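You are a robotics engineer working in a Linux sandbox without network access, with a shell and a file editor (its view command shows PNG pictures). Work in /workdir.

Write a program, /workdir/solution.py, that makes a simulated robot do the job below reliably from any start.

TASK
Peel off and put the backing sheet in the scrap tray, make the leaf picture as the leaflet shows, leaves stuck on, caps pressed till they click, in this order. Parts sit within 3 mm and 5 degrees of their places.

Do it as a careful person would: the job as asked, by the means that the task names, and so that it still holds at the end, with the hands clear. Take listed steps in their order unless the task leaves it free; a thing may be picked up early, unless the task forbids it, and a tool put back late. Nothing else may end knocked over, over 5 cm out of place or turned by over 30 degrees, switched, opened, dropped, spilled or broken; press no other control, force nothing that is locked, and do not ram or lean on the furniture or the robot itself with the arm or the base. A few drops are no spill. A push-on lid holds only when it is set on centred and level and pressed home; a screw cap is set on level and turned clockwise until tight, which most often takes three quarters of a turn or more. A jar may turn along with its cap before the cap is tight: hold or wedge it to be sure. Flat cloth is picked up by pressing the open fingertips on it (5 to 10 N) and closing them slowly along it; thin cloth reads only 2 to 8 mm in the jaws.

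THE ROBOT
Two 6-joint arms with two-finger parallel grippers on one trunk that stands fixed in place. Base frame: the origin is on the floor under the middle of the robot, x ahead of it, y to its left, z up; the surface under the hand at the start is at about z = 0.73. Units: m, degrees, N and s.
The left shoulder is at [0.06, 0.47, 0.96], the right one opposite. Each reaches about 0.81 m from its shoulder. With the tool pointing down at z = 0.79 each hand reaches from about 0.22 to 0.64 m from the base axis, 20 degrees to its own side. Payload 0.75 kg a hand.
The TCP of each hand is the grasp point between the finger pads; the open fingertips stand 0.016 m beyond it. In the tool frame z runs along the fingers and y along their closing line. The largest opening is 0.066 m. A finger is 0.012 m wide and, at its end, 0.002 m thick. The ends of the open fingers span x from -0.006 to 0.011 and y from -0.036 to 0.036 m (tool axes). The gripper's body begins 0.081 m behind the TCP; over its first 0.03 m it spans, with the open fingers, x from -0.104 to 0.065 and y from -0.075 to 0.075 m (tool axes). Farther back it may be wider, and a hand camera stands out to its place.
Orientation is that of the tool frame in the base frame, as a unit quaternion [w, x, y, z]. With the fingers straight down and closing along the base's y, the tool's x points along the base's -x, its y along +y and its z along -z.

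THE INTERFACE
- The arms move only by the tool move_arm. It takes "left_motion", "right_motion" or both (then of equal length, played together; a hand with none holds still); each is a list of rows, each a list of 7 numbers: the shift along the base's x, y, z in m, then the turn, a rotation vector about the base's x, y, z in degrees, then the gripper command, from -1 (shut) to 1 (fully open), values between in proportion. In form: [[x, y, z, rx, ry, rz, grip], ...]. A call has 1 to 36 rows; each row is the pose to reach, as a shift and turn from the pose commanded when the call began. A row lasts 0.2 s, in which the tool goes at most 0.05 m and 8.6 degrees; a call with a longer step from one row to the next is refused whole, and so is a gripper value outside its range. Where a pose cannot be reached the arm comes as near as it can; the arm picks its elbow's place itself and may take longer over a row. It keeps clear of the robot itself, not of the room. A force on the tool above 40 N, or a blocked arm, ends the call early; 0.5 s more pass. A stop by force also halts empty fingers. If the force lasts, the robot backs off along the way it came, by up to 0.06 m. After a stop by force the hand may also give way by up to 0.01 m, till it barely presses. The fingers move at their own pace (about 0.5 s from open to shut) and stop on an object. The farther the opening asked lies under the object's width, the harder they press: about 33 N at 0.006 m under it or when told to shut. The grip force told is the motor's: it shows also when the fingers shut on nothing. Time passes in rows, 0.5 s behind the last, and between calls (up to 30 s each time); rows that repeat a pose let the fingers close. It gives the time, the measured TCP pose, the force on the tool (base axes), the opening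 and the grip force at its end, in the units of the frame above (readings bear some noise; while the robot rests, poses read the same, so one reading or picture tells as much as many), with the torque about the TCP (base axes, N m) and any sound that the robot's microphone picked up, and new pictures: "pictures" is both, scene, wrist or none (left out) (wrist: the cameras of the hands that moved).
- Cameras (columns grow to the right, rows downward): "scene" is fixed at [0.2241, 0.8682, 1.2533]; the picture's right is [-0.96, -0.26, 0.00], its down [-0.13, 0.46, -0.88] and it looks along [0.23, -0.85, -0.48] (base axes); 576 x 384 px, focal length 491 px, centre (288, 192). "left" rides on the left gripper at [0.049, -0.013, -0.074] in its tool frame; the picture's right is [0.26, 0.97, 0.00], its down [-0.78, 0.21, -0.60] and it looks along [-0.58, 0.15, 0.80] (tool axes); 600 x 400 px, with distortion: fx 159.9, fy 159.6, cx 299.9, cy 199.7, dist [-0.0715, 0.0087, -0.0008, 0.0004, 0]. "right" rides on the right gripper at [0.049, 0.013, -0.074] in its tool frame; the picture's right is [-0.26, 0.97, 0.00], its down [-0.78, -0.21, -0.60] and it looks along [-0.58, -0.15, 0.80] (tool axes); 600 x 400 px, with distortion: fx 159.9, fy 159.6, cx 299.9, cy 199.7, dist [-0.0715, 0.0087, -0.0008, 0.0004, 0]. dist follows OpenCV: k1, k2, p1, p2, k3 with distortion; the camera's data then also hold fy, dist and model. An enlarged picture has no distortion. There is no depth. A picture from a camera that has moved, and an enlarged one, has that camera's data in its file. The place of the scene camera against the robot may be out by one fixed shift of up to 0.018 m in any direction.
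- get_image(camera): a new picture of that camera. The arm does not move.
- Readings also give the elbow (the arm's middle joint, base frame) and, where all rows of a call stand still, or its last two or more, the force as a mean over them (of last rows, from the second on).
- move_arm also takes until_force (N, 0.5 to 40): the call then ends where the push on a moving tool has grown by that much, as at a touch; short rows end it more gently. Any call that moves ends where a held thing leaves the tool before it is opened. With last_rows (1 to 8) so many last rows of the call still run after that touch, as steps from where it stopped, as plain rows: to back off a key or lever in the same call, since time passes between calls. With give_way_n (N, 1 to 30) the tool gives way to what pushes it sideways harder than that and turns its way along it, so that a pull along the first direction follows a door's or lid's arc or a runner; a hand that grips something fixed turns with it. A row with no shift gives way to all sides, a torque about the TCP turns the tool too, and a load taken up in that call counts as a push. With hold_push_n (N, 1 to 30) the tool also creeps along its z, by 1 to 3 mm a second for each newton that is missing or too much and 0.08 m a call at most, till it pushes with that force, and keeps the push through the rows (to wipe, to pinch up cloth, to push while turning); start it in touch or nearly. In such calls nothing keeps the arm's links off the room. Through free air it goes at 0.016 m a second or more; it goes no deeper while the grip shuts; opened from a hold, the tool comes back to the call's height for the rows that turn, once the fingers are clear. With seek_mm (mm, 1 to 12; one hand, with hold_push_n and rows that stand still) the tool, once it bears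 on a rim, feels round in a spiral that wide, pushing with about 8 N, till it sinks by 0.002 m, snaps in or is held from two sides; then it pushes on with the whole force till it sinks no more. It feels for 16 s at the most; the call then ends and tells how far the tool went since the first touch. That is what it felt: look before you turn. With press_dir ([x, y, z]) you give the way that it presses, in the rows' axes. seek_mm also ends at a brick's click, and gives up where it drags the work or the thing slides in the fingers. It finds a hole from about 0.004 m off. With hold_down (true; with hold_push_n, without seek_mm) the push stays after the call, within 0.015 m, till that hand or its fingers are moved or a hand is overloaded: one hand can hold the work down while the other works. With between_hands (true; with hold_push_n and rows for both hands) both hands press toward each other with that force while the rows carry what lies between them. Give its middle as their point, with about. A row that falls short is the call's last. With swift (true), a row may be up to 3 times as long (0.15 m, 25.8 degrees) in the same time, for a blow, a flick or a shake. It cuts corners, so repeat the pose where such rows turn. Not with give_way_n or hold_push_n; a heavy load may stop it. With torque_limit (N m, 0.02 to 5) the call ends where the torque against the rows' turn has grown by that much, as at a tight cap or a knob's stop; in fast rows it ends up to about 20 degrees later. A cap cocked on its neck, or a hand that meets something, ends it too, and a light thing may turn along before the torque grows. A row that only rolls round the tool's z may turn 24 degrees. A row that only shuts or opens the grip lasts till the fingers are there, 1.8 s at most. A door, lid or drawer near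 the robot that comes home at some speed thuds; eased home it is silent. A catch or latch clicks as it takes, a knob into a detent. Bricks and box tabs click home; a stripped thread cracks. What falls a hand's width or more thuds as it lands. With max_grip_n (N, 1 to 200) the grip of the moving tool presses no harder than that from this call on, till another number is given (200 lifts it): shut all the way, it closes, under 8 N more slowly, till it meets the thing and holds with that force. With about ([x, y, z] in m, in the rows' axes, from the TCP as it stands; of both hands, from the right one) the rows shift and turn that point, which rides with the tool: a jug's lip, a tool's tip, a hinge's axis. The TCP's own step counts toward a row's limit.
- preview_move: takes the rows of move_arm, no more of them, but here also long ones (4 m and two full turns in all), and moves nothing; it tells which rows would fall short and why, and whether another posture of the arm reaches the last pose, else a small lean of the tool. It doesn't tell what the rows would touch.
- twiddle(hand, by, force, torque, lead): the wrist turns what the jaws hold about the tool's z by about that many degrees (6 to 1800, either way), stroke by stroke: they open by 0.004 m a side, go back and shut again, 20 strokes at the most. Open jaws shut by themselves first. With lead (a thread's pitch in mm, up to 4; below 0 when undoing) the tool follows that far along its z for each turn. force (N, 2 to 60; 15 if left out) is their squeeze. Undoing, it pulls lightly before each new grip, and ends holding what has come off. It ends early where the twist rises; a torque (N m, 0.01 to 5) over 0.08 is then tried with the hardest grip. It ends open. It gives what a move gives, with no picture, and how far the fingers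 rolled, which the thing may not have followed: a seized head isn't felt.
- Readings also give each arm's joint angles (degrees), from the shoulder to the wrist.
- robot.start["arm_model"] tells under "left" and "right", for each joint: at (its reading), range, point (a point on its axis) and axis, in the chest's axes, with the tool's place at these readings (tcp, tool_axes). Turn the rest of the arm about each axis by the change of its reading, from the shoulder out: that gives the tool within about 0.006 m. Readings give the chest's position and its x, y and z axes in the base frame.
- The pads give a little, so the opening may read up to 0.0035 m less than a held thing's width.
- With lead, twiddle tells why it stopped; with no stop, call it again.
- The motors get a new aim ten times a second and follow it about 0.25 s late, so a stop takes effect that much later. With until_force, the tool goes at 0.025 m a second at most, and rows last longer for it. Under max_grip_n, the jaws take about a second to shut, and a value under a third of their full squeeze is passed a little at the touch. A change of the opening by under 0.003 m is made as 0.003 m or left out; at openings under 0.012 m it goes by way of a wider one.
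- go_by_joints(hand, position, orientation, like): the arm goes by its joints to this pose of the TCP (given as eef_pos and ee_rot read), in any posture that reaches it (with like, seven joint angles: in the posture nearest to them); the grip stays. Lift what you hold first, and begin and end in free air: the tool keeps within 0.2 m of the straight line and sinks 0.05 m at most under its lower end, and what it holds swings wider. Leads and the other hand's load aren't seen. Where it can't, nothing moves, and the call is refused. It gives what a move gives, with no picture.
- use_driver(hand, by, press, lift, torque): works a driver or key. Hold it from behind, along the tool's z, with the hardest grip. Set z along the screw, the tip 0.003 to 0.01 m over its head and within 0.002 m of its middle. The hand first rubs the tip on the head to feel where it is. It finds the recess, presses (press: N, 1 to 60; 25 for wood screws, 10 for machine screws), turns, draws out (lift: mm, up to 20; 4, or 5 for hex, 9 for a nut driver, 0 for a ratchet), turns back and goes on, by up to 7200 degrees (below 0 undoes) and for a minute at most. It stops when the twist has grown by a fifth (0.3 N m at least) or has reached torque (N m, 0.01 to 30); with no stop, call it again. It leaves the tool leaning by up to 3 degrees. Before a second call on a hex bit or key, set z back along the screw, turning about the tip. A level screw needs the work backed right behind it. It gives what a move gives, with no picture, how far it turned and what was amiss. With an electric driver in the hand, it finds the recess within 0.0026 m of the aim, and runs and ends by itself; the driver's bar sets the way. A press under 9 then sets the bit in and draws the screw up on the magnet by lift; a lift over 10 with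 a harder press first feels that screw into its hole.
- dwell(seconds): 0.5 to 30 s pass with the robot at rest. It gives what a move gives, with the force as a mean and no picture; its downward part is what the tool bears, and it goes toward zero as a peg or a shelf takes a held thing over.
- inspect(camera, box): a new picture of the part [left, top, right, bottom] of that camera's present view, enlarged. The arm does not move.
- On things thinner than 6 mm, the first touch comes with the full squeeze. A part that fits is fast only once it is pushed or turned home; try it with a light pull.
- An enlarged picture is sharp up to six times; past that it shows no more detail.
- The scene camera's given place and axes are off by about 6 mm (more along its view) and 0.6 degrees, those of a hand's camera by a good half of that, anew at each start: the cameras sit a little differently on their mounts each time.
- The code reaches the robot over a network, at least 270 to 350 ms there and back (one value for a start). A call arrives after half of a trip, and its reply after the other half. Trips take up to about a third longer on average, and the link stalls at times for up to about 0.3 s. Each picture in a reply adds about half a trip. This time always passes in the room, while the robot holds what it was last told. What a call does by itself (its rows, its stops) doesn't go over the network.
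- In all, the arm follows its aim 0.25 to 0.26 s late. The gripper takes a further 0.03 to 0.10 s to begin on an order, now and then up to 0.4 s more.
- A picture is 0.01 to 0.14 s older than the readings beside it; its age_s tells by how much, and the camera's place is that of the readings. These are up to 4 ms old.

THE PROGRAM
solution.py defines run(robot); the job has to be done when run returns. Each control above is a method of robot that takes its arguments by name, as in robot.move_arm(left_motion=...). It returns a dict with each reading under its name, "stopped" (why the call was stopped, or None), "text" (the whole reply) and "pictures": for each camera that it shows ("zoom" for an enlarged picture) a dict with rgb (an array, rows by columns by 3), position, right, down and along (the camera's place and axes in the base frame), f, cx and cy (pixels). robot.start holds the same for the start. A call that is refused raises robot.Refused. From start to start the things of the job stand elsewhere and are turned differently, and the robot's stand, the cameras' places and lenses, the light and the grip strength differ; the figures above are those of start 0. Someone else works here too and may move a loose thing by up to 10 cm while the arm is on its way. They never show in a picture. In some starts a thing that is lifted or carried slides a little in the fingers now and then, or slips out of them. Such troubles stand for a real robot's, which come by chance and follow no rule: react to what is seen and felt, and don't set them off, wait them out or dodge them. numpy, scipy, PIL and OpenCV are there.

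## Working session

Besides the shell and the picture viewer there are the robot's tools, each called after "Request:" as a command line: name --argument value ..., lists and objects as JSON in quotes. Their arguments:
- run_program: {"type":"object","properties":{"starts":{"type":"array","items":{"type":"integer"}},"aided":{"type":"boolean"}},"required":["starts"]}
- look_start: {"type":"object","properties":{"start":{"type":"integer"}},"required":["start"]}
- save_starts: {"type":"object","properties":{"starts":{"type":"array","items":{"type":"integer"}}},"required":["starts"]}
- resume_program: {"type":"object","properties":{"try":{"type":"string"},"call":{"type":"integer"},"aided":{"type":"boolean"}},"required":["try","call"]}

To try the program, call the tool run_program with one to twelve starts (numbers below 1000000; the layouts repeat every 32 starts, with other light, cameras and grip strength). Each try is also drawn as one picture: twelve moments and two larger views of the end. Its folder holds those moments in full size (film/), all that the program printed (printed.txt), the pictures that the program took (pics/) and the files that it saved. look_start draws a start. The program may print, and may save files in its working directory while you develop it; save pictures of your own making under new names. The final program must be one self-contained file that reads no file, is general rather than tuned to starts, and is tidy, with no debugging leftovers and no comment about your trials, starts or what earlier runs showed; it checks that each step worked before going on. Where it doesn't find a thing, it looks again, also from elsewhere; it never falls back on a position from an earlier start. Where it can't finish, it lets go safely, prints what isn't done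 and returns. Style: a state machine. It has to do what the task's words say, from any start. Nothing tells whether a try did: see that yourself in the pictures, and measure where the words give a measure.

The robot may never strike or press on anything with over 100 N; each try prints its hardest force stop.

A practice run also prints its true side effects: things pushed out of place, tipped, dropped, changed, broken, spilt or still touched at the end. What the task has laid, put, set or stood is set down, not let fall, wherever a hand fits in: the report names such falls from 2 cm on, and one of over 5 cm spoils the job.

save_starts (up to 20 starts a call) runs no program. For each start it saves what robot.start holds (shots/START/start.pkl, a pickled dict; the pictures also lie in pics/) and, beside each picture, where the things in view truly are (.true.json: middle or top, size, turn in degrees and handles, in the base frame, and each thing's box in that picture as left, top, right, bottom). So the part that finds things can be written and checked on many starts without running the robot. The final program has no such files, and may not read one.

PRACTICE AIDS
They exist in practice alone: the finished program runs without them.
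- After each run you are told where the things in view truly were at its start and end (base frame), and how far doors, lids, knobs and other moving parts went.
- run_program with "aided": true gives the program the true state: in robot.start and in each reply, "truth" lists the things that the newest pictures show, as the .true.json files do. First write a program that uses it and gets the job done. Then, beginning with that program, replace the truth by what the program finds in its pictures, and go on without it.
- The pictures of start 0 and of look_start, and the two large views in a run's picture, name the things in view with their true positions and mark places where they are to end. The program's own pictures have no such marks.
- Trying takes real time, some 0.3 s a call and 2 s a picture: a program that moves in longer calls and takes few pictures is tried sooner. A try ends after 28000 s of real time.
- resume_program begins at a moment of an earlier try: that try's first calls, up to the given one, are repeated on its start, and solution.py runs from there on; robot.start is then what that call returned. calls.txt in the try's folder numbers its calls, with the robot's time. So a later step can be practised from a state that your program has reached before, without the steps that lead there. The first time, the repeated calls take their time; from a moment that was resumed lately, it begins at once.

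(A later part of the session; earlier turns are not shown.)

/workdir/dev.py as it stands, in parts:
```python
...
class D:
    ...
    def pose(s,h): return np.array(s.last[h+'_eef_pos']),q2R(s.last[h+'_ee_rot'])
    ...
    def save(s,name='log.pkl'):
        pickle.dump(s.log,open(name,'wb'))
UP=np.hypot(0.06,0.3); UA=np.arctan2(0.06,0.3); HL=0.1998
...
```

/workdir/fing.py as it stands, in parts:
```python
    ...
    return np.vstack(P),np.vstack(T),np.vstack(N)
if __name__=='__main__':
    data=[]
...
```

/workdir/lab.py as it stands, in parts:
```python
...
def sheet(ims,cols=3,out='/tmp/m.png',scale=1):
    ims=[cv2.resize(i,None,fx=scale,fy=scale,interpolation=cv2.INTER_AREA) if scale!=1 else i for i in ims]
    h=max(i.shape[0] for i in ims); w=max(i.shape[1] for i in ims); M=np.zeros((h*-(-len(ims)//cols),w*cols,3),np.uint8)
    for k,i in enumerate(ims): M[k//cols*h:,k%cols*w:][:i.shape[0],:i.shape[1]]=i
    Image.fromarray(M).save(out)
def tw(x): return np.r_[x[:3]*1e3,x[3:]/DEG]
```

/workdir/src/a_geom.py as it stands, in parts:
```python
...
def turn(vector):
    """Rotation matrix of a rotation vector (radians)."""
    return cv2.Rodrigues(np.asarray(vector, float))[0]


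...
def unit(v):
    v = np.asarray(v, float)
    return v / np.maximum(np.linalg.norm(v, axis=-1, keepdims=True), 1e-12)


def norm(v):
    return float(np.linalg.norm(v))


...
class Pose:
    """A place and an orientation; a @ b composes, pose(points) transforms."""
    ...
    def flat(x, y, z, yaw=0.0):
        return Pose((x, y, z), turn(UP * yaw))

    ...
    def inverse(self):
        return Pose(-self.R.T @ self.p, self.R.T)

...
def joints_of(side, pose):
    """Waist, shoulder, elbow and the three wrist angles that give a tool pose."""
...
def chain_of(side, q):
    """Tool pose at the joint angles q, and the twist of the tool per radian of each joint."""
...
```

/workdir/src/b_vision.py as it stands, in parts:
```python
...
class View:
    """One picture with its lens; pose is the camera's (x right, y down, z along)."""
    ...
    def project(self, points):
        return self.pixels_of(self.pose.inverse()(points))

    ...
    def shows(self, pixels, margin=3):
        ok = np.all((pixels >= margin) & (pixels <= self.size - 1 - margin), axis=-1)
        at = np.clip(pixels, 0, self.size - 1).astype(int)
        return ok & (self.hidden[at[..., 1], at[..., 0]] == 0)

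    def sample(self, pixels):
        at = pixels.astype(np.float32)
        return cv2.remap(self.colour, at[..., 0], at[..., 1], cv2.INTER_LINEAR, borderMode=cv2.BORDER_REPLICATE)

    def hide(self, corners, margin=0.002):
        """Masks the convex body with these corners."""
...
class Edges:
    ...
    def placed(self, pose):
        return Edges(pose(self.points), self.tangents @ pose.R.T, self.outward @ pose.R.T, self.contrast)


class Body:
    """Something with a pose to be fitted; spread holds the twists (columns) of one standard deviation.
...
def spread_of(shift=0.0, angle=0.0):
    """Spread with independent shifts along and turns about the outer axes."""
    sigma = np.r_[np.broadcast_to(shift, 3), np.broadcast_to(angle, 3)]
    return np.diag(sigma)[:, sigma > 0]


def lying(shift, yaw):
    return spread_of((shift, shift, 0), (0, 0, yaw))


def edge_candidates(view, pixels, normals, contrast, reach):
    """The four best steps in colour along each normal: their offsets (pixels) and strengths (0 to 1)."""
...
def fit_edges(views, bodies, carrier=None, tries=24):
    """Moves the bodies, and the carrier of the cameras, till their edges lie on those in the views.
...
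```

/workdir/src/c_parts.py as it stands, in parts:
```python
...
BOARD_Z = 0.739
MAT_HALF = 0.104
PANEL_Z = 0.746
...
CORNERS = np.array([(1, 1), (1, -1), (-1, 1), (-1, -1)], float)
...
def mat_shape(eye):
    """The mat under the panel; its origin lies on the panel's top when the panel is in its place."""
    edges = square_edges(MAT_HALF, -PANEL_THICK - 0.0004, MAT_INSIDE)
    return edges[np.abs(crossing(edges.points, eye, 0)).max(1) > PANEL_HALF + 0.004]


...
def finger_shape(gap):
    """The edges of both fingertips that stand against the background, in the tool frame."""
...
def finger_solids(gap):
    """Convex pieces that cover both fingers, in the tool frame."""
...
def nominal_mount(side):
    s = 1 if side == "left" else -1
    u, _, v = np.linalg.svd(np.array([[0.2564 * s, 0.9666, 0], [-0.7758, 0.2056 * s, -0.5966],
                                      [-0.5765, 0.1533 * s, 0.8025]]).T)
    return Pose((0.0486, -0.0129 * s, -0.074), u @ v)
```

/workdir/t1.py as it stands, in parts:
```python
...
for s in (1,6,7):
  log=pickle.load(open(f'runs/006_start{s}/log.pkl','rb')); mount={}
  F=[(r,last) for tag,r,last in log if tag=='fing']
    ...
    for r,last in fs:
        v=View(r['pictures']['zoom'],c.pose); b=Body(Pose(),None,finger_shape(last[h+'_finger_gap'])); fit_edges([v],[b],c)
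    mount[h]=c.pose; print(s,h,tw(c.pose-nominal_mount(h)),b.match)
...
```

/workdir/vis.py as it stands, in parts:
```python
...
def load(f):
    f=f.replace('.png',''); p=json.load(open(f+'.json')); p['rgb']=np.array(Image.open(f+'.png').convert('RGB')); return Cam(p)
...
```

View /workdir/start0/pics/000_scene.png

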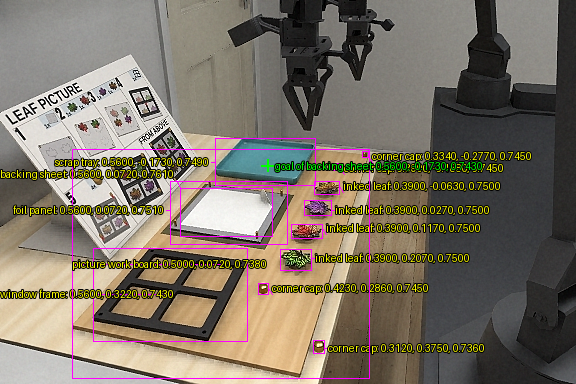

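```bash
cd /workdir; python - <<'E'
from lab import *
log=pickle.load(open('runs/010_start1/log.pkl','rb'))
print([(i,t,list(r['pictures'])) for i,(t,r,l) in enumerate(log)])
ims=[r['pictures']['zoom']['rgb'] for t,r,l in log if t in('panel','outline')]
sheet(ims[:6],3)
E
cat shots/1/pics/*scene.true.json | head -c 2500
```

```text
[(0, 'fing', ['zoom']), (1, 'fix', ['right']), (2, 'tab', ['zoom']), (3, 'tab', ['zoom']), (4, 'fix', ['right']), (5, 'fix', ['right']), (6, 'shut', ['scene']), (7, 'peel', ['scene']), (8, 'peel', ['scene']), (9, 'peel', ['scene']), (10, 'peel', ['scene']), (11, 'peel', ['scene']), (12, 'peel', ['scene']), (13, 'peel', ['scene']), (14, 'peel', ['scene']), (15, '', ['scene', 'right']), (16, '', ['scene']), (17, '', ['scene']), (18, '', ['scene']), (19, 'fing', ['zoom']), (20, 'fix', ['left']), (21, 'panel', ['zoom']), (22, 'outline', ['zoom']), (23, 'outline', ['zoom']), (24, 'outline', ['zoom']), (25, 'outline', ['zoom']), (26, 'fix', ['left']), (27, 'panel', ['zoom']), (28, 'outline', ['zoom']), (29, 'outline', ['zoom']), (30, 'outline', ['zoom']), (31, 'outline', ['zoom']), (32, 'fix', ['left']), (33, 'panel', ['zoom']), (34, 'outline', ['zoom']), (35, 'outline', ['zoom']), (36, 'outline', ['zoom']), (37, 'outline', ['zoom']), (38, 'fix', ['left']), (39, 'panel', ['zoom']), (40, 'outline', ['zoom']), (41, 'outline', ['zoom']), (42, 'outline', ['zoom']), (43, 'outline', ['zoom']), (44, 'panel', ['zoom'])]
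{"time_s": 0.0, "things": [{"name": "backing sheet", "centre": [0.51, 0.022, 0.761], "size": [0.154, 0.154, 0.03], "yaw": -90.0, "tilt": 0, "foot_top_z": [0.746, 0.776], "box": [230, 151, 319, 208]}, {"name": "scrap tray", "top": [0.51, -0.223, 0.743], "size": [0.194, 0.194], "yaw": -90.0}, {"name": "inked leaf", "centre": [0.34, 0.067, 0.75], "size": [0.05, 0.056, 0.006], "yaw": -102.0, "tilt": 0, "foot_top_z": [0.747, 0.753], "box": [328, 203, 358, 220]}, {"name": "inked leaf", "centre": [0.34, 0.157, 0.75], "size": [0.056, 0.053, 0.006], "yaw": -75.0, "tilt": 0, "foot_top_z": [0.747, 0.753], "box": [311, 228, 340, 251]}, {"name": "inked leaf", "centre": [0.34, -0.113, 0.75], "size": [0.056, 0.053, 0.006], "yaw": -82.0, "tilt": 0, "foot_top_z": [0.747, 0.753], "box": [364, 159, 389, 174]}, {"name": "inked leaf", "centre": [0.34, -0.023, 0.75], "size": [0.05, 0.056, 0.006], "yaw": -110.0, "tilt": 0, "foot_top_z": [0.747, 0.753], "box": [348, 178, 373, 196]}, {"name": "window frame", "centre": [0.51, 0.272, 0.743], "size": [0.184, 0.184, 0.008], "yaw": -88.0, "tilt": 0, "foot_top_z": [0.739, 0.747], "box": [139, 205, 280, 305]}, {"name": "corner cap", "centre": [0.296, 0.395, 0.736], "size": [0.015, 0.015, 0.012], "yaw": 39.0, "tilt": 0, "foot_top_z": [0.73, 0.742], "box": [278, 347, 288, 360]}, {"name": "corner cap", "centre": [0.282, 0.346, 0.745], "size": [0.015, 0.015, 0.012], "yaw": 40.0, "tilt": 0, "foot_top_z": [0.739, 0.751], "box": [301, 324, 311, 336]}, {"name": "corner cap", "centre": [0.282, -0.037, 0.745], "size": [0.015, 0.015, 0.012], "yaw": -29.0, "tilt": 0, "foot_top_z": [0.739, 0.751], "box": [385, 191, 393, 199]}, {"name": "corner cap", "centre": [0.386, -0.296, 0.745], "size": [0.015, 0.015, 0.012], "yaw": 148.0, "tilt": 0, "foot_top_z": [0.739, 0.751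], "box": [381, 124, 387, 131]}, {"name": "picture work board", "centre": [0.45, 0.022, 0.738], "size": [0.72, 0.35, 0.017], "yaw": -90.0, "tilt": 0, "foot_top_z": [0.73, 0.747], "box": [122, 119, 432, 354]}, {"name": "foil panel", "centre": [0.51, 0.022, 0.751], "size": [0.184, 0.184, 0.021], "yaw": -90.0, "tilt": 0, "foot_top_z": [0.74, 0.761], "box": [220, 144, 336, 217]}, {"name": "scrap tray", "centre": [0.51, -0.223, 0.749], "size": [0.2, 0.2, 0.02], "yaw": -90.0, "tilt": 0, "foot_top_z": [0.739, 0.759], "box": [275, 99, 378, 158]}]}
```

View /tmp/m.png

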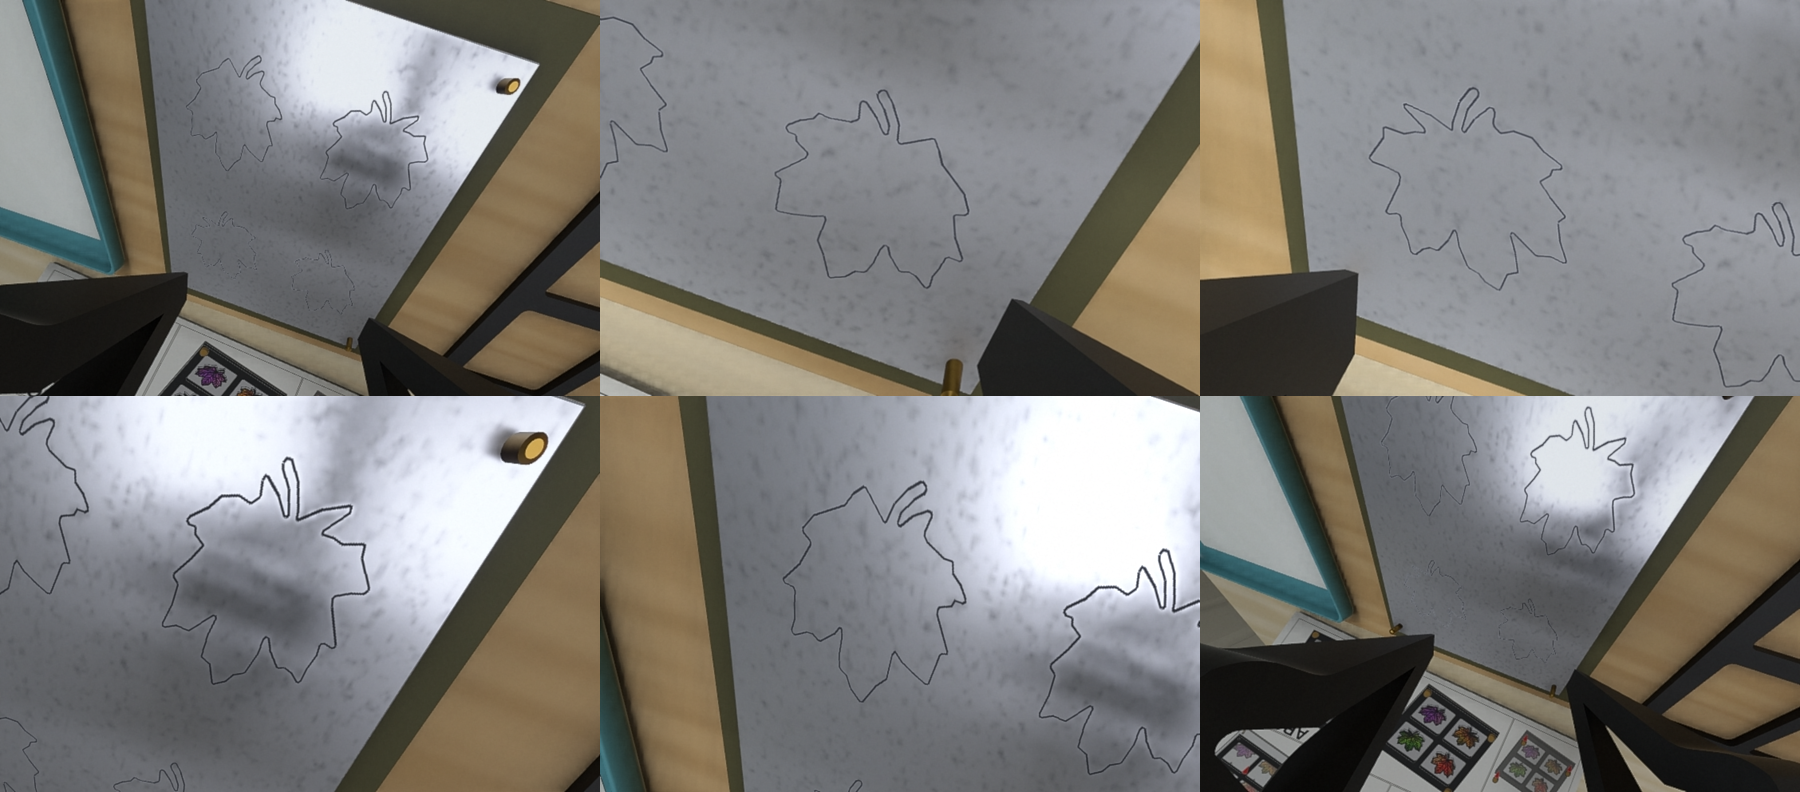

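```bash
cd /workdir; cat > t2.py <<'E'
from lab import *
import lab
def views(run):
  log=pickle.load(open(run+'/log.pkl','rb')); mount={}
  F=[(r,last) for tag,r,last in log if tag=='fing']
  for h,fs in (('left',F[:3]),('right',F[4:7])):
    c=Body(nominal_mount(h),spread_of(.003,.004))
    for r,last in fs:
        v=View(r['pictures']['zoom'],c.pose); b=Body(Pose(),None,finger_shape(last[h+'_finger_gap'])); fit_edges([v],[b],c)
    mount[h]=c.pose
  for tag,r,last in log:
    h=tag[:-1]
    if h not in mount: continue
    v=View(r['pictures'][h]); read=v.told@nominal_mount(h).inverse(); v.pose=read@mount[h]
    for f in finger_solids(0.066): v.hide(read(f))
    yield h,v,read
if __name__=='__main__':
  A=[];B=[];C=[]
  for s in (1,6,7):
    for h,v,read in views(f'runs/006_start{s}'):
        hand=Body(read,spread_of(.006,3*DEG)); P=Pose.flat(.51,.022,.746); Fr=Pose.flat(.51,.272,.747,2*DEG)
        Bs=[Body(P,None,panel_shape),Body(Fr,None,frame_shape)]
        fit_edges([v],Bs,hand)
        if min(b.support for b in Bs)<40: continue
        e=mat_shape(P.inverse()(v.pose.p)).placed(P); px=v.project(e.points); ok=v.shows(px); e=e[ok]; px=px[ok]
        n=v.project(e.points+1e-3*e.outward)-px; t=unit(v.project(e.points+1e-3*e.tangents)-px); nn=np.c_[t[:,1],-t[:,0]]; nn*=np.sign((nn*n).sum(1))[:,None]
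        w,st=edge_candidates(v,px,nn,e.contrast,6)
        a=(n*nn).sum(1); b=((v.project(e.points+1e-3*UP)-px)*nn).sum(1)
        k=st[:,0]>0.8
        A.append(np.c_[a,b,np.ones(len(a))][k]);B.append(w[k,0]); C.append(np.c_[e.outward[:,:2],w[:,0]/a,b/a][k])
  A=np.vstack(A);B=np.concatenate(B);C=np.vstack(C)
  from scipy.optimize import least_squares
  r=least_squares(lambda x:A@x-B,np.zeros(3),loss='cauchy',f_scale=.5); print(r.x,np.median(abs(r.fun)),len(B))
  for o in ((1,0),(-1,0),(0,1),(0,-1)):
    k=C[:,:2]@o>.9; r=least_squares(lambda x:A[k,:2]@x-B[k],np.zeros(2),loss='cauchy',f_scale=.5); print(o,k.sum(),r.x,np.median(abs(r.fun)))
E
python t2.py
```

```text
[ 1.02  0.19 -0.01] 0.1052996756468369 3132
(1, 0) 944 [-0.89  2.05] 0.10031840595576913
(-1, 0) 637 [0.9 0.8] 0.055490022011046136
(0, 1) 693 [0.95 0.09] 0.0712720441525263
(0, -1) 858 [1.11 0.13] 0.12613577692440398
```

```bash
cd /workdir; sed -i 's/^MAT_HALF = 0.104/MAT_HALF = 0.105/; s/-PANEL_THICK - 0.0004, MAT_INSIDE/-PANEL_THICK - 0.0002, MAT_INSIDE/' src/c_parts.py; cat > t3.py <<'E'
from lab import *
log=pickle.load(open('runs/010_start1/log.pkl','rb')); h='left'
c=Body(nominal_mount(h),spread_of(.003,.004)); r,last=log[19][1:]
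v=View(r['pictures']['zoom'],c.pose); b=Body(Pose(),None,finger_shape(last[h+'_finger_gap'])); fit_edges([v],[b],c); mount=c.pose
S=0.0001; N=1900; g=(np.arange(N)-(N-1)/2)*S
G=np.stack([*np.meshgrid(-g,-g)[::-1],np.zeros((N,N))],-1)  # row: -x, col: -y
acc=[];ims=[]
for i in (20,26,32,38):
    v=View(log[i][1]['pictures'][h]); read=v.told@nominal_mount(h).inverse(); vs=[v]+[View(log[j][1]['pictures']['zoom']) for j in range(i+1,i+6)]
    for w in vs:
        w.pose=read@mount@(v.told.inverse()@w.told)
        for f in finger_solids(0.066): w.hide(read(f))
    hand=Body(read,spread_of(.006,3*DEG)); P=Pose.flat(.51,.022,.746)
    B=[Body(P,None,mat_shape),Body(P,lying(.002,2*DEG),panel_shape),Body(Pose.flat(.51,.272,.747,2*DEG),None,frame_shape)]
    fit_edges(vs[:1],B,hand); h1=hand.pose; print(tw(hand.pose-read),tw(B[1].pose-P),[round(b.match,2) for b in B])
    hand.spread=spread_of(.001,.5*DEG); B[1].spread=lying(.001,.01)
    fit_edges(vs[1:],B,hand); print('  ',tw(hand.pose-h1),tw(B[1].pose-P),[round(b.match,2) for b in B])
    for w,cn in zip(vs[2:],CORNERS):
        px=w.project(B[1].pose(G)); im=w.sample(px).mean(-1); ok=w.shows(px)
        bg=cv2.medianBlur(im.astype(np.uint8),41).astype(float)
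        acc.append((np.where(ok,im/np.maximum(bg,1),np.nan),cn))
out=np.ones((N,N))
for cn in CORNERS:
    k=(np.sign(G[...,0])==cn[0])&(np.sign(G[...,1])==cn[1])
    m=np.nanmean([a for a,c in acc if (c==cn).all()],0); out[k]=np.nan_to_num(m,nan=1)[k]
np.save('/tmp/outl.npy',out); pickle.dump(acc,open('/tmp/acc.pkl','wb'))
Image.fromarray(np.clip((out-.4)/.7*255,0,255).astype(np.uint8)).resize((1100,1100),Image.LANCZOS).save('/tmp/m.png')
E
python t3.py 2>&1 | grep -v Warn; python - <<'E'
from lab import *
log=pickle.load(open('runs/005_start1/log.pkl','rb'))
print([(i,t,list(r['pictures'])) for i,(t,r,l) in enumerate(log)])
E
```

```text
  m=np.nanmean([a for a,c in acc if (c==cn).all()],0); out[k]=np.nan_to_num(m,nan=1)[k]
[ 2.5   4.83 -1.56  0.46  1.08 -1.45] [ 1.11 -1.62  0.    0.    0.   -0.83] [0.97, 0.98, 0.79]
   [ 1.95  4.55 -1.46  0.55  0.97 -1.47] [ 0.86 -1.65  0.    0.    0.   -0.82] [0.85, 0.83, 0.53]
[ 2.65  4.68 -1.41  0.49  1.03 -1.32] [ 1.11 -1.63  0.    0.    0.   -0.72] [0.98, 0.97, 0.73]
   [ 2.6   4.69 -1.4   0.48  1.04 -1.28] [ 0.91 -1.66  0.    0.    0.   -0.63] [0.89, 0.82, 0.57]
[ 1.55  4.62 -0.82  0.09  1.38 -1.67] [ 0.95 -1.54  0.    0.    0.   -0.79] [0.96, 0.96, 0.78]
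   [ 1.83  4.41 -0.68  0.07  1.36 -1.65] [ 1.07 -1.67  0.    0.    0.   -0.79] [0.92, 0.82, 0.76]
[ 1.4   3.86  0.32 -0.51  1.74 -1.61] [ 1.17 -1.41  0.    0.    0.   -0.74] [0.98, 0.85, 0.89]
   [ 0.66  3.3   0.27 -0.31  1.58 -1.51] [ 0.79 -1.86  0.    0.    0.   -0.72] [0.9, 0.83, 0.0]
[(0, 'a', ['left']), (1, 'b', ['left']), (2, 'panel', ['zoom']), (3, 'c', ['left']), (4, 'leaflet', ['zoom']), (5, 'd', ['left']), (6, 'frame', ['zoom']), (7, 'leaf', ['left']), (8, 'leaf0', ['zoom']), (9, 'leaf1', ['zoom']), (10, 'leaf2', ['zoom']), (11, 'leaf', ['right']), (12, 'leaf3', ['zoom']), (13, 'fingers', ['zoom']), (14, 'shut', ['right']), (15, 'fingers', ['zoom'])]
```

View /tmp/m.png

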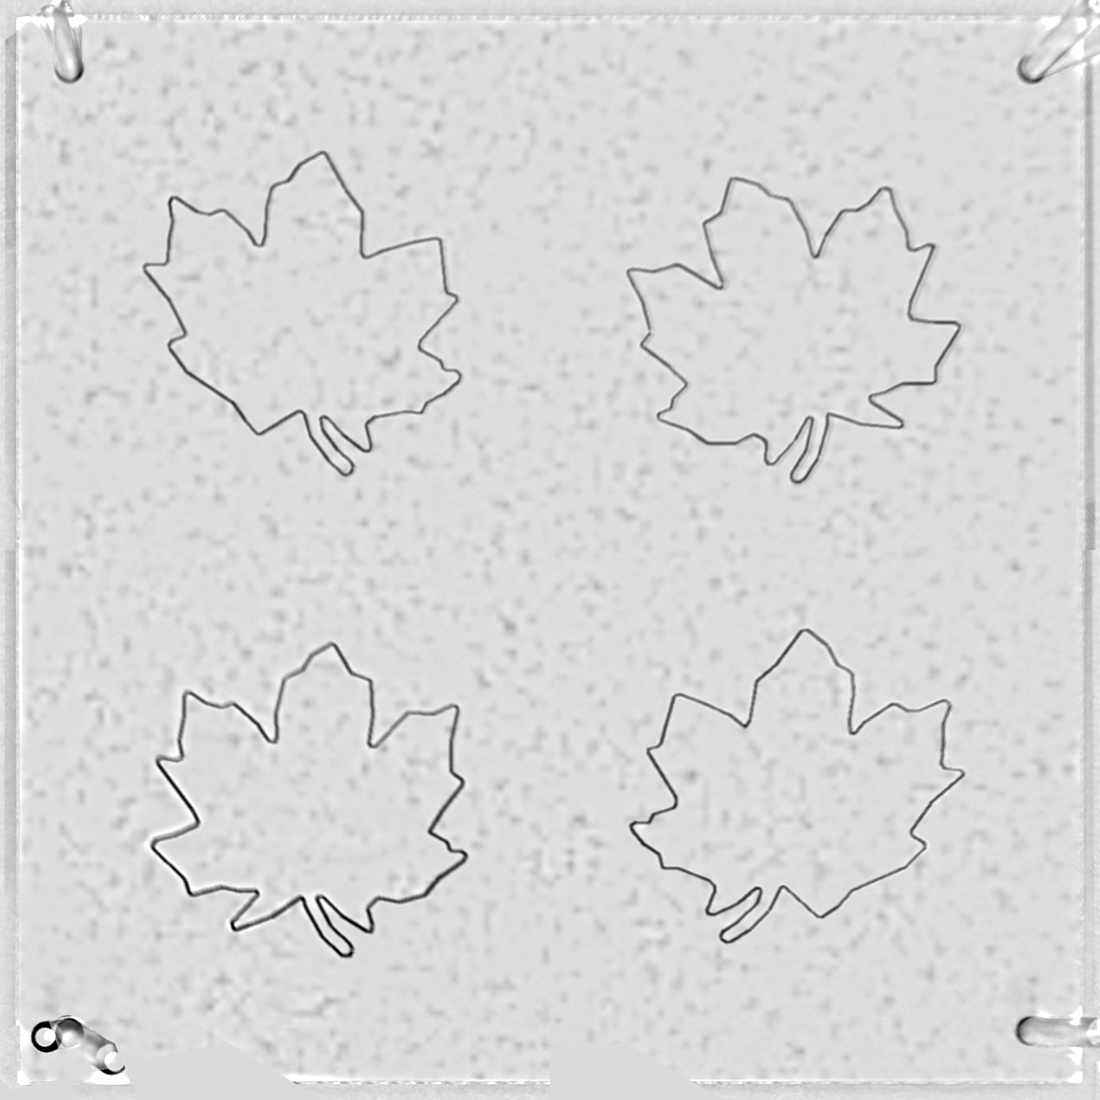

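```bash
cd /workdir; cat > t4.py <<'E'
from lab import *
from scipy import ndimage as ni
out=np.load('/tmp/outl.npy'); S=0.0001; N=1900
sm=ni.gaussian_filter(out,1.5)
polys={}
for name,cn in zip(('red','green','orange','purple'),CORNERS):
    c=((N-1)/2-cn*0.041/S).astype(int); sub=sm[c[0]-360:c[0]+360,c[1]-360:c[1]+360]
    mk=np.zeros(sub.shape,np.int32); mk[[0,-1],:]=1; mk[:,[0,-1]]=1; 
    for th in np.arange(.97,.7,-.005):
        lab_,n=ni.label(sub>th)
        if lab_[360,360]!=lab_[0,0] and lab_[360,360]>0 and lab_[0,0]>0: good=th; L=lab_
    ins=ni.binary_fill_holes(L==L[360,360]); outs=L==L[0,0]
    # stem
    rest=ni.label((L>0)&~ins&~outs)[0]
    for k in range(1,rest.max()+1):
        if (rest==k).sum()>600: ins|=rest==k
    m=ni.distance_transform_edt(~ins)<ni.distance_transform_edt(~outs)
    cs=max(cv2.findContours(m.astype(np.uint8),cv2.RETR_EXTERNAL,cv2.CHAIN_APPROX_NONE)[0],key=len)
    ap=cv2.approxPolyDP(cs,3.2,True)[:,0]
    xy=((N-1)/2-(ap[:,::-1]+c-360))*S
    polys[name]=xy; print(name,good,len(xy),(xy.min(0)+xy.max(0))/2*1e3,np.ptp(xy,axis=0)*1e3)
pickle.dump(polys,open('/tmp/polys.pkl','wb'))
for name,size in (('red',(56,50)),('green',(53,56)),('orange',(53,56)),('purple',(56,50))):
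    r=[]
    for a in np.arange(-40,40,1):
        q=polys[name]@turn(UP*a*DEG)[:2,:2]; s=np.ptp(q,axis=0)*1e3; r.append((round(norm(s-size),1),a,s,((q.min(0)+q.max(0))/2)@turn(UP*a*DEG)[:2,:2].T*1e3))
    print(name,sorted(r,key=lambda t:t[0])[:4])
E
python t4.py; cat > t5.py <<'E'
from lab import *
log=pickle.load(open('runs/005_start1/log.pkl','rb'))
sheet([log[i][1]['pictures']['zoom']['rgb'] for i in (8,9,10,12,4)]+[log[7][1]['pictures']['left']['rgb']],3)
E
python t5.py
```

```text
red 0.8349999999999999 68 [40.8  42.75] [55.5 54.4]
green 0.8799999999999999 71 [ 37.85 -42.15] [52.2 57. ]
orange 0.8349999999999999 69 [-43.2  41.6] [53.7 53.9]
purple 0.8649999999999999 70 [-40.8 -42.7] [53.7 57.1]
red [(0.1, np.int64(25), array([55.95, 50.05]), array([41.17, 40.94])), (0.1, np.int64(26), array([56.07, 49.99]), array([41.36, 40.96])), (0.2, np.int64(24), array([55.82, 50.1 ]), array([40.99, 40.92])), (0.2, np.int64(27), array([56.17, 49.92]), array([41.54, 40.99]))]
green [(0.0, np.int64(5), array([53.01, 55.97]), array([ 38.32, -42.59])), (0.2, np.int64(-25), array([52.92, 55.83]), array([ 41.13, -41.23])), (0.2, np.int64(4), array([52.88, 56.21]), array([ 38.22, -42.51])), (0.3, np.int64(-24), array([52.73, 56.08]), array([ 41.09, -41.25]))]
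orange [(0.2, np.int64(39), array([52.89, 55.87]), array([-41.09,  40.87])), (0.3, np.int64(-34), array([53.06, 55.73]), array([-42.45,  41.11])), (0.3, np.int64(-33), array([52.87, 55.78]), array([-42.59,  41.11])), (0.3, np.int64(11), array([53.25, 56.1 ]), array([-44.15,  41.36]))]
purple [(0.1, np.int64(-38), array([56.14, 50.03]), array([-40.63, -41.36])), (0.1, np.int64(-37), array([56.05, 50.13]), array([-40.8 , -41.29])), (0.2, np.int64(-39), array([56.21, 49.92]), array([-40.46, -41.43])), (0.2, np.int64(-36), array([55.95, 50.21]), array([-40.98, -41.23]))]
```

View /tmp/m.png

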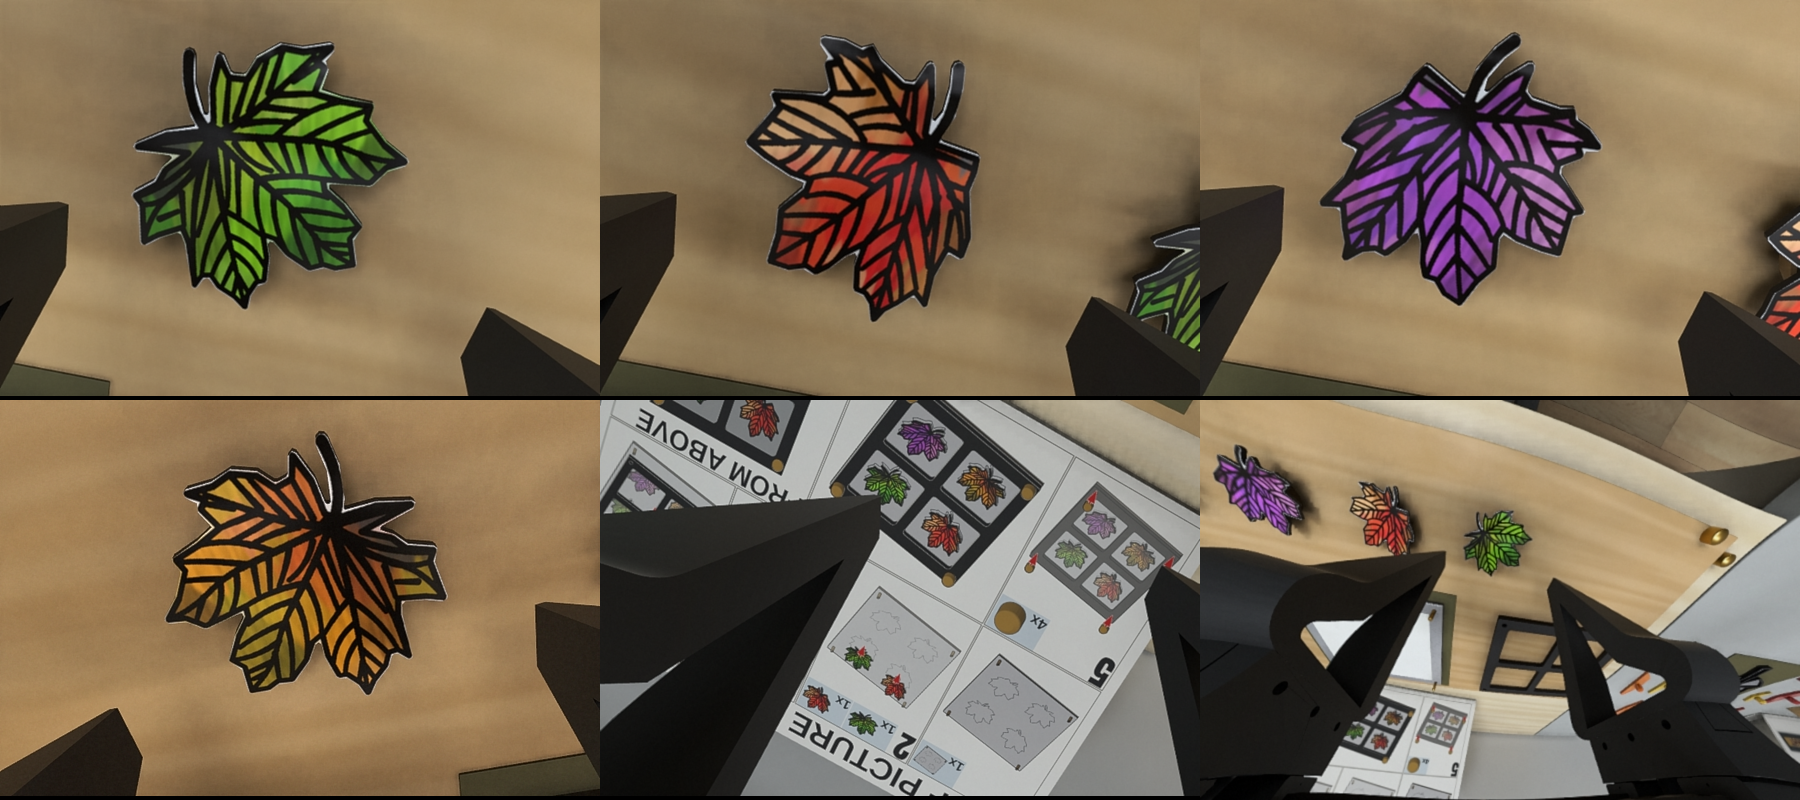

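```bash
cd /workdir; cat > t6.py <<'E'
from lab import *
from scipy.optimize import least_squares
from scipy.spatial import cKDTree
polys=pickle.load(open('/tmp/polys.pkl','rb'))
def dense(p,s=.0001):
    o=[]
    for a,b in zip(p,np.roll(p,-1,0)): o+=list(a+(b-a)*np.linspace(0,1,max(2,int(norm(b-a)/s)),endpoint=False)[:,None])
    return np.array(o)
R2=lambda a: turn(UP*a*DEG)[:2,:2]
Y=dict(red=25,green=-25,orange=40,purple=-35)
loc={n:(polys[n]-c*.041)@R2(Y[n]) for n,c in zip(Y,CORNERS)}
for a,b in (('red','purple'),('green','orange')):
    T=cKDTree(dense(loc[a])); q=dense(loc[b],.0005)*[1,-1]
    r=least_squares(lambda x:T.query(q@R2(x[2]).T+x[:2]*1e-3)[0]*1e3,np.zeros(3),diff_step=None,x_scale=1,jac='3-point'); print(a,b,r.x,np.sqrt((r.fun**2).mean()))
    from scipy.optimize import minimize
    r=minimize(lambda x:(T.query(q@R2(x[2]).T+x[:2]*1e-3)[0]**2).mean()*1e6,np.zeros(3)+.1,method='Nelder-Mead'); print(r.x,r.fun**.5)
can={}
for n in ('red','green'):
    p=loc[n]-(loc[n].max(0)+loc[n].min(0))/2
    m=np.zeros((1400,1400),np.uint8); cv2.fillPoly(m,[np.round(p*2e4+700).astype(np.int32)],1)
    ap=cv2.approxPolyDP(cv2.findContours(m,0,1)[0][0],7,True)[:,0]; can[n]=np.round((ap-700)/20,1); print(n,len(ap),(loc[n].max(0)+loc[n].min(0))/2*1e3,cv2.contourArea(ap,True))
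    print(can[n].tolist())
pickle.dump(can,open('/tmp/can.pkl','wb'))
ims=[]
for n in can:
    im=np.full((700,700,3),255,np.uint8); P=(350-can[n][:,::-1]*11).astype(np.int32); cv2.polylines(im,[P],True,(0,0,0),1,cv2.LINE_AA); cv2.polylines(im,[cv2.convexHull(P)],True,(255,0,0),1)
    for i,p in enumerate(P): cv2.putText(im,str(i),tuple(map(int,p)),0,.4,(0,0,255))
    ims.append(im)
sheet(ims,2)
E
python t6.py
```

```text
red purple [ 0.07 -0.37 -0.13] 0.1401003703408293
[ 0.07 -0.37 -0.13] 0.1401003790912578
green orange [ 0.38 -0.15 -0.05] 0.13925295183243278
[ 0.38 -0.15 -0.05] 0.13925295359928327
red 63 [ 0.13 -0.13] -653923.5
[[-21.4, -17.8], [-22.4, -14.5], [-22.5, -11.6], [-23.7, -9.6], [-22.2, -7.0], [-21.0, -1.8], [-21.7, -0.0], [-25.0, 0.6], [-25.8, 1.6], [-23.8, 3.1], [-17.8, 5.4], [-17.2, 6.2], [-18.0, 6.8], [-20.0, 7.1], [-26.8, 5.0], [-27.8, 5.6], [-28.0, 6.6], [-25.2, 8.2], [-19.7, 9.4], [-15.8, 8.8], [-14.8, 9.0], [-15.0, 17.6], [-8.2, 19.2], [-0.4, 24.0], [4.8, 25.0], [5.6, 24.2], [5.6, 21.9], [6.4, 21.4], [12.6, 21.6], [19.2, 23.0], [18.2, 20.0], [18.6, 19.0], [23.8, 15.6], [27.7, 14.2], [28.0, 13.6], [23.5, 10.3], [22.0, 6.4], [17.3, 4.4], [14.8, 4.2], [14.1, 3.2], [15.5, 1.7], [19.7, -0.4], [22.2, -2.6], [22.3, -5.7], [24.0, -9.2], [24.2, -12.8], [23.8, -13.4], [16.4, -14.0], [12.2, -15.0], [6.0, -11.9], [4.9, -12.0], [4.3, -13.1], [3.4, -21.4], [1.9, -25.0], [-6.2, -22.4], [-8.2, -23.4], [-8.8, -23.2], [-12.2, -15.0], [-13.1, -14.0], [-14.4, -14.4], [-17.0, -16.2], [-18.7, -16.4], [-20.0, -18.2]]
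green 69 [ 0.22 -0.15] -665208.5
[[10.2, -27.7], [2.4, -27.0], [-0.6, -27.8], [-2.9, -23.1], [-7.4, -19.0], [-8.2, -20.0], [-8.8, -25.3], [-9.7, -26.0], [-12.2, -19.6], [-13.2, -13.8], [-20.9, -15.2], [-24.4, -14.8], [-25.8, -14.0], [-26.0, -13.0], [-25.1, -12.4], [-19.6, -12.8], [-15.6, -11.8], [-15.0, -11.2], [-15.6, -10.6], [-19.4, -10.4], [-25.0, -8.5], [-24.8, -7.3], [-22.0, -6.0], [-21.6, -4.0], [-24.5, -1.2], [-26.4, 3.2], [-25.8, 6.7], [-26.1, 12.5], [-25.2, 12.6], [-23.7, 11.4], [-22.0, 11.6], [-18.8, 10.6], [-17.2, 14.6], [-15.8, 20.5], [-13.6, 20.1], [-9.2, 23.4], [-5.4, 27.9], [-3.5, 23.8], [-0.8, 20.7], [-1.5, 13.4], [-1.2, 12.3], [0.1, 12.6], [3.1, 16.0], [7.6, 19.5], [10.5, 17.8], [16.6, 18.5], [17.6, 14.3], [16.9, 11.6], [17.3, 7.7], [13.8, 3.0], [11.0, 0.8], [10.6, -0.1], [11.2, -0.6], [14.7, -0.3], [19.6, -1.2], [21.2, -3.7], [23.0, -4.8], [25.8, -5.4], [26.4, -6.8], [23.8, -9.2], [21.2, -12.6], [18.9, -14.0], [18.9, -15.4], [20.4, -16.8], [20.7, -17.8], [10.4, -18.4], [8.1, -19.5], [8.2, -21.6], [10.4, -26.6]]
```

View /tmp/m.png

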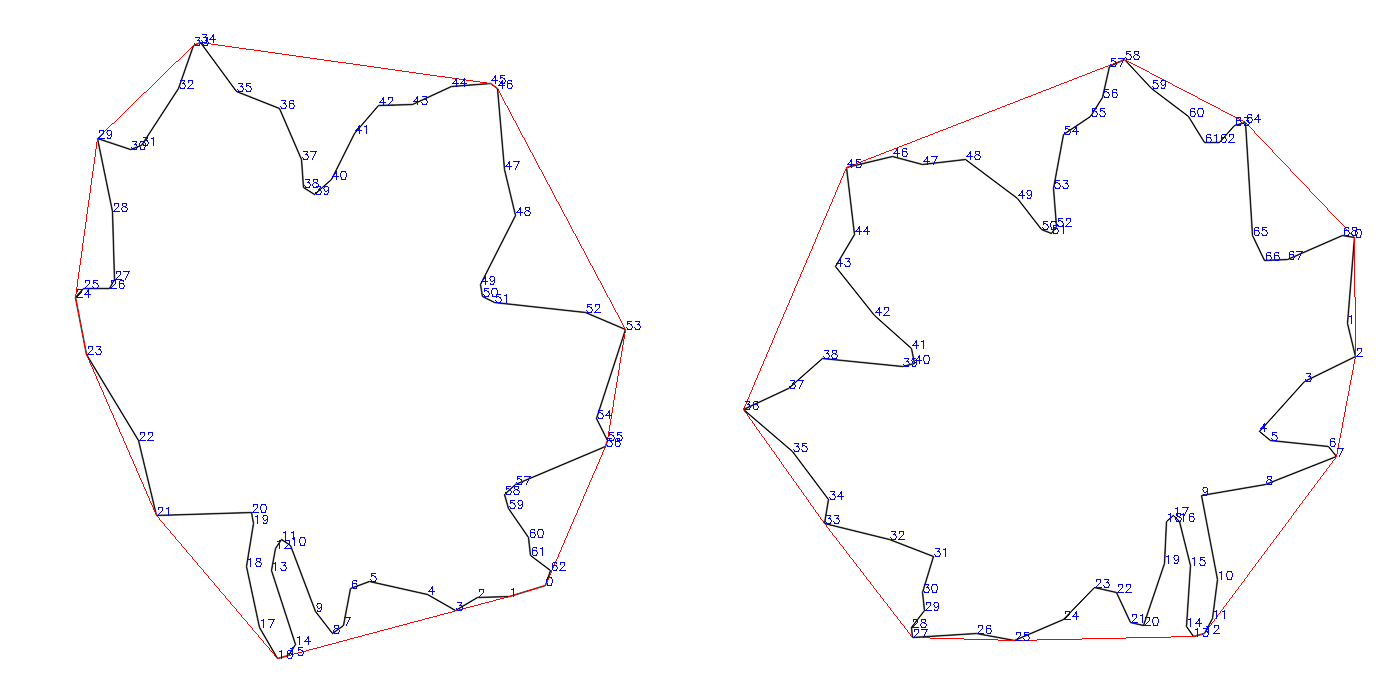

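```bash
cd /workdir; python t1.py > /dev/null; cat > t7.py <<'E'
from lab import *
D=pickle.load(open('/tmp/cal.pkl','rb'))
def basis(h,pose,kind):
    q=joints_of(h,pose); p,J=chain_of(h,q); cols=[J*2*DEG]
    cols.append(np.eye(6)[:,:3]*0.003)
    if 'sag' in kind:
        # gravity moment about each joint of a mass near the hand
        com=pose.p-0.1*pose.R[:,2]; tau=-(J[:3]+np.cross(J[3:].T,com-pose.p).T)[2]
        cols.append(J[:,1:5]*tau[1:5]*np.array([3,3,15,15])*DEG)
    if 'tool' in kind:
        cols.append(np.vstack([np.zeros((3,3)),pose.R*0.5*DEG])); cols.append(np.vstack([pose.R*0.001,np.zeros((3,3))]))
    return np.hstack(cols),q
for kind in ('','sag','sag tool'):
  print(kind)
  for s in (1,6,7):
    for h in ('left','right'):
        d=[x for x in D if x[0]==s and x[1]==h]; A=[];b=[];W=[];Q=[]
        for _,_,p,R,e,sp,F in d:
            a,q=basis(h,Pose(p,R),kind); A.append(a);b.append(e);Q.append(q); W.append(np.linalg.inv(np.linalg.cholesky(4*sp@sp.T+np.diag(np.r_[[3e-4]*3,[.15*DEG]*3]**2))))
        M=np.vstack([w@a for w,a in zip(W,A)]); y=np.concatenate([w@e for w,e in zip(W,b)])
        x=np.linalg.solve(M.T@M+np.eye(M.shape[1]),M.T@y); res=np.array([tw(e-a@x) for a,e in zip(A,b)])
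        print(s,h,'raw sd',np.std([tw(e) for e in b],0),'res',np.sqrt((res**2).mean(0)),'dq',x[:6]*2,x[6:13] if kind=='sag' else '')
        if kind=='sag' and s==1:
            for r,q,a,e in zip(res,Q,A,b): print('      ',r,np.round(q/DEG),np.linalg.solve(a[:,:6]/2,e-a[:,6:9]@x[6:9]))
E
python t7.py
```

```text
1 left raw sd [1.06 1.15 0.95 0.44 0.23 0.34] res [0.61 0.55 0.87 0.17 0.29 0.27] dq [ 0.53 -1.08  2.61 -1.32 -0.51  2.49] 
1 right raw sd [2.82 2.75 0.82 0.31 0.47 0.44] res [0.51 0.9  0.74 0.17 0.26 0.15] dq [ 1.54 -1.03  2.27 -4.96 -1.97  2.24] 
6 left raw sd [0.27 0.7  1.05 0.18 0.19 0.11] res [0.27 0.19 0.34 0.11 0.11 0.09] dq [-0.02 -0.4   0.96 -0.62 -1.92 -1.06] 
6 right raw sd [1.19 1.54 1.17 0.51 0.4  0.34] res [0.5  0.38 0.86 0.15 0.28 0.05] dq [ 0.42 -0.42  0.6  -2.15  1.01  3.5 ] 
7 left raw sd [0.29 0.28 0.18 0.12 0.13 0.11] res [0.42 0.21 0.16 0.08 0.13 0.08] dq [ 0.19 -0.18  0.77  0.28 -0.76  0.93] 
7 right raw sd [1.69 1.71 0.46 0.14 0.19 0.12] res [0.49 0.13 0.57 0.13 0.16 0.05] dq [-0.92 -0.31  0.28  2.73 -0.28  0.68] 
sag
1 left raw sd [1.06 1.15 0.95 0.44 0.23 0.34] res [0.66 0.58 0.91 0.14 0.25 0.27] dq [ 0.54 -0.02  1.77 -1.29 -0.28  2.48] [ 2.1  -0.72  0.47 -0.51  0.23 -0.4   0.4 ]
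       [-0.86  0.57  2.04  0.13  0.18  0.22] [-43.  37.  74.  -1.  60.   0.] [ 0.52 -1.04  1.93 -1.27  0.29  2.23]
       [0.14 0.02 0.22 0.1  0.3  0.05] [-43.  39.  73.  -1.  43.   1.] [ 0.59 -0.72  1.59 -1.46  0.5   2.54]
       [ 0.82 -0.42  0.18  0.11 -0.07 -0.11] [-43.  40.  73.  -0.  43. -45.] [ 0.54 -0.7   1.63 -1.18  0.18  2.56]
       [ 0.29 -0.33  0.2  -0.21  0.17  0.32] [-43.  40.  72.  -2.  44.  42.] [ 0.58 -0.82  1.85 -1.49  0.01  2.26]
       [ 0.03 -1.05 -0.16  0.12  0.03 -0.62] [-40.  46.  69.  -2.  36.   2.] [ 0.54 -0.69  1.58 -1.68  0.32  3.37]
       [1.16 0.98 0.02 0.   0.45 0.21] [-41.  49.  72.  -2.  20.   3.] [ 0.74 -0.79  1.57 -1.87  0.73  2.83]
       [ 0.64 -0.02 -0.88 -0.2  -0.23 -0.02] [-41.  49.  65.  -1.  62.   0.] [ 0.58 -0.89  2.22 -1.3  -0.78  2.56]
       [ 0.5  -0.13 -1.26  0.17  0.28  0.12] [-41.  36.  71.  -1.  60.   1.] [ 0.58 -0.45  1.5  -1.33  0.28  2.4 ]
1 right raw sd [2.82 2.75 0.82 0.31 0.47 0.44] res [0.59 0.9  0.73 0.15 0.23 0.15] dq [ 1.53 -0.97  1.77 -4.99 -1.98  2.26] [ 0.28  2.51 -0.45 -0.06  0.4  -0.15  0.26]
       [-0.72 -1.76  1.63  0.04  0.34  0.04] [42. 37. 75.  1. 60. -1.] [ 1.33 -1.37  2.34 -4.65 -1.58  1.9 ]
       [-0.53 -0.98  0.33 -0.25  0.16 -0.09] [42. 39. 73.  2. 44. -2.] [ 1.53 -1.15  2.16 -5.15 -1.46  2.43]
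       [ 1.09  0.75  0.33 -0.06  0.    0.31] [43. 39. 73.  1. 43. 44.] [ 1.47 -0.81  1.6  -4.83 -1.47  1.79]
       [ 0.4   0.69  0.03  0.22  0.01 -0.22] [ 43.  40.  72.   2.  45. -42.] [ 1.53 -0.99  2.05 -4.89 -1.94  2.46]
       [ 0.28  0.51 -0.13  0.01 -0.06  0.01] [40. 45. 70.  2. 36. -2.] [ 1.56 -0.97  2.01 -5.06 -1.79  2.31]
       [ 0.25 -0.45 -0.25 -0.1   0.03 -0.05] [41. 49. 73.  3. 19. -3.] [ 1.5  -1.04  2.11 -5.19 -1.63  2.43]
       [-0.21  0.71 -1.06  0.14 -0.53 -0.14] [41. 48. 66.  1. 62. -1.] [ 1.69 -1.25  2.73 -5.27 -2.88  2.65]
       [ 0.7   0.66 -0.44 -0.16  0.1  -0.  ] [41. 35. 71.  1. 60. -1.] [ 1.55 -0.71  1.59 -5.06 -1.5   2.31]
6 left raw sd [0.27 0.7  1.05 0.18 0.19 0.11] res [0.28 0.18 0.35 0.1  0.11 0.09] dq [-0.02 -0.25  0.74 -0.62 -1.89 -1.06] [-0.57 -0.1   0.69 -0.06  0.15  0.02 -0.01]
6 right raw sd [1.19 1.54 1.17 0.51 0.4  0.34] res [0.51 0.4  0.92 0.15 0.28 0.05] dq [ 0.41  0.25 -0.14 -2.17  1.09  3.5 ] [ 0.87  1.17 -0.36 -0.29  0.5  -0.08 -0.04]
7 left raw sd [0.29 0.28 0.18 0.12 0.13 0.11] res [0.42 0.21 0.11 0.08 0.13 0.08] dq [ 0.18 -0.2   0.39  0.28 -0.77  0.93] [-0.41 -1.01  0.54  0.04  0.42 -0.1  -0.13]
7 right raw sd [1.69 1.71 0.46 0.14 0.19 0.12] res [0.49 0.13 0.52 0.13 0.16 0.05] dq [-0.9  -0.61  0.26  2.72 -0.3   0.69] [-0.11 -0.27 -0.27  0.15  0.13 -0.09 -0.04]
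sag tool
1 left raw sd [1.06 1.15 0.95 0.44 0.23 0.34] res [0.73 0.62 0.87 0.19 0.27 0.26] dq [ 0.55 -0.8   1.73 -1.19 -0.55  2.29] 
1 right raw sd [2.82 2.75 0.82 0.31 0.47 0.44] res [0.66 0.88 0.74 0.12 0.25 0.15] dq [ 1.69 -0.78  1.73 -4.8  -2.07  2.14] 
6 left raw sd [0.27 0.7  1.05 0.18 0.19 0.11] res [0.34 0.18 0.29 0.1  0.12 0.07] dq [-0.08 -0.73  0.63 -0.66 -2.06 -1.03] 
6 right raw sd [1.19 1.54 1.17 0.51 0.4  0.34] res [0.55 0.39 0.94 0.14 0.3  0.04] dq [ 0.49  0.2  -0.15 -2.07  1.06  3.3 ] 
7 left raw sd [0.29 0.28 0.18 0.12 0.13 0.11] res [0.35 0.18 0.1  0.07 0.08 0.05] dq [ 0.04 -0.41  0.29  0.06 -0.77  0.88] 
7 right raw sd [1.69 1.71 0.46 0.14 0.19 0.12] res [0.49 0.13 0.54 0.11 0.16 0.06] dq [-0.86 -0.43  0.29  2.79 -0.23  0.65] 
```

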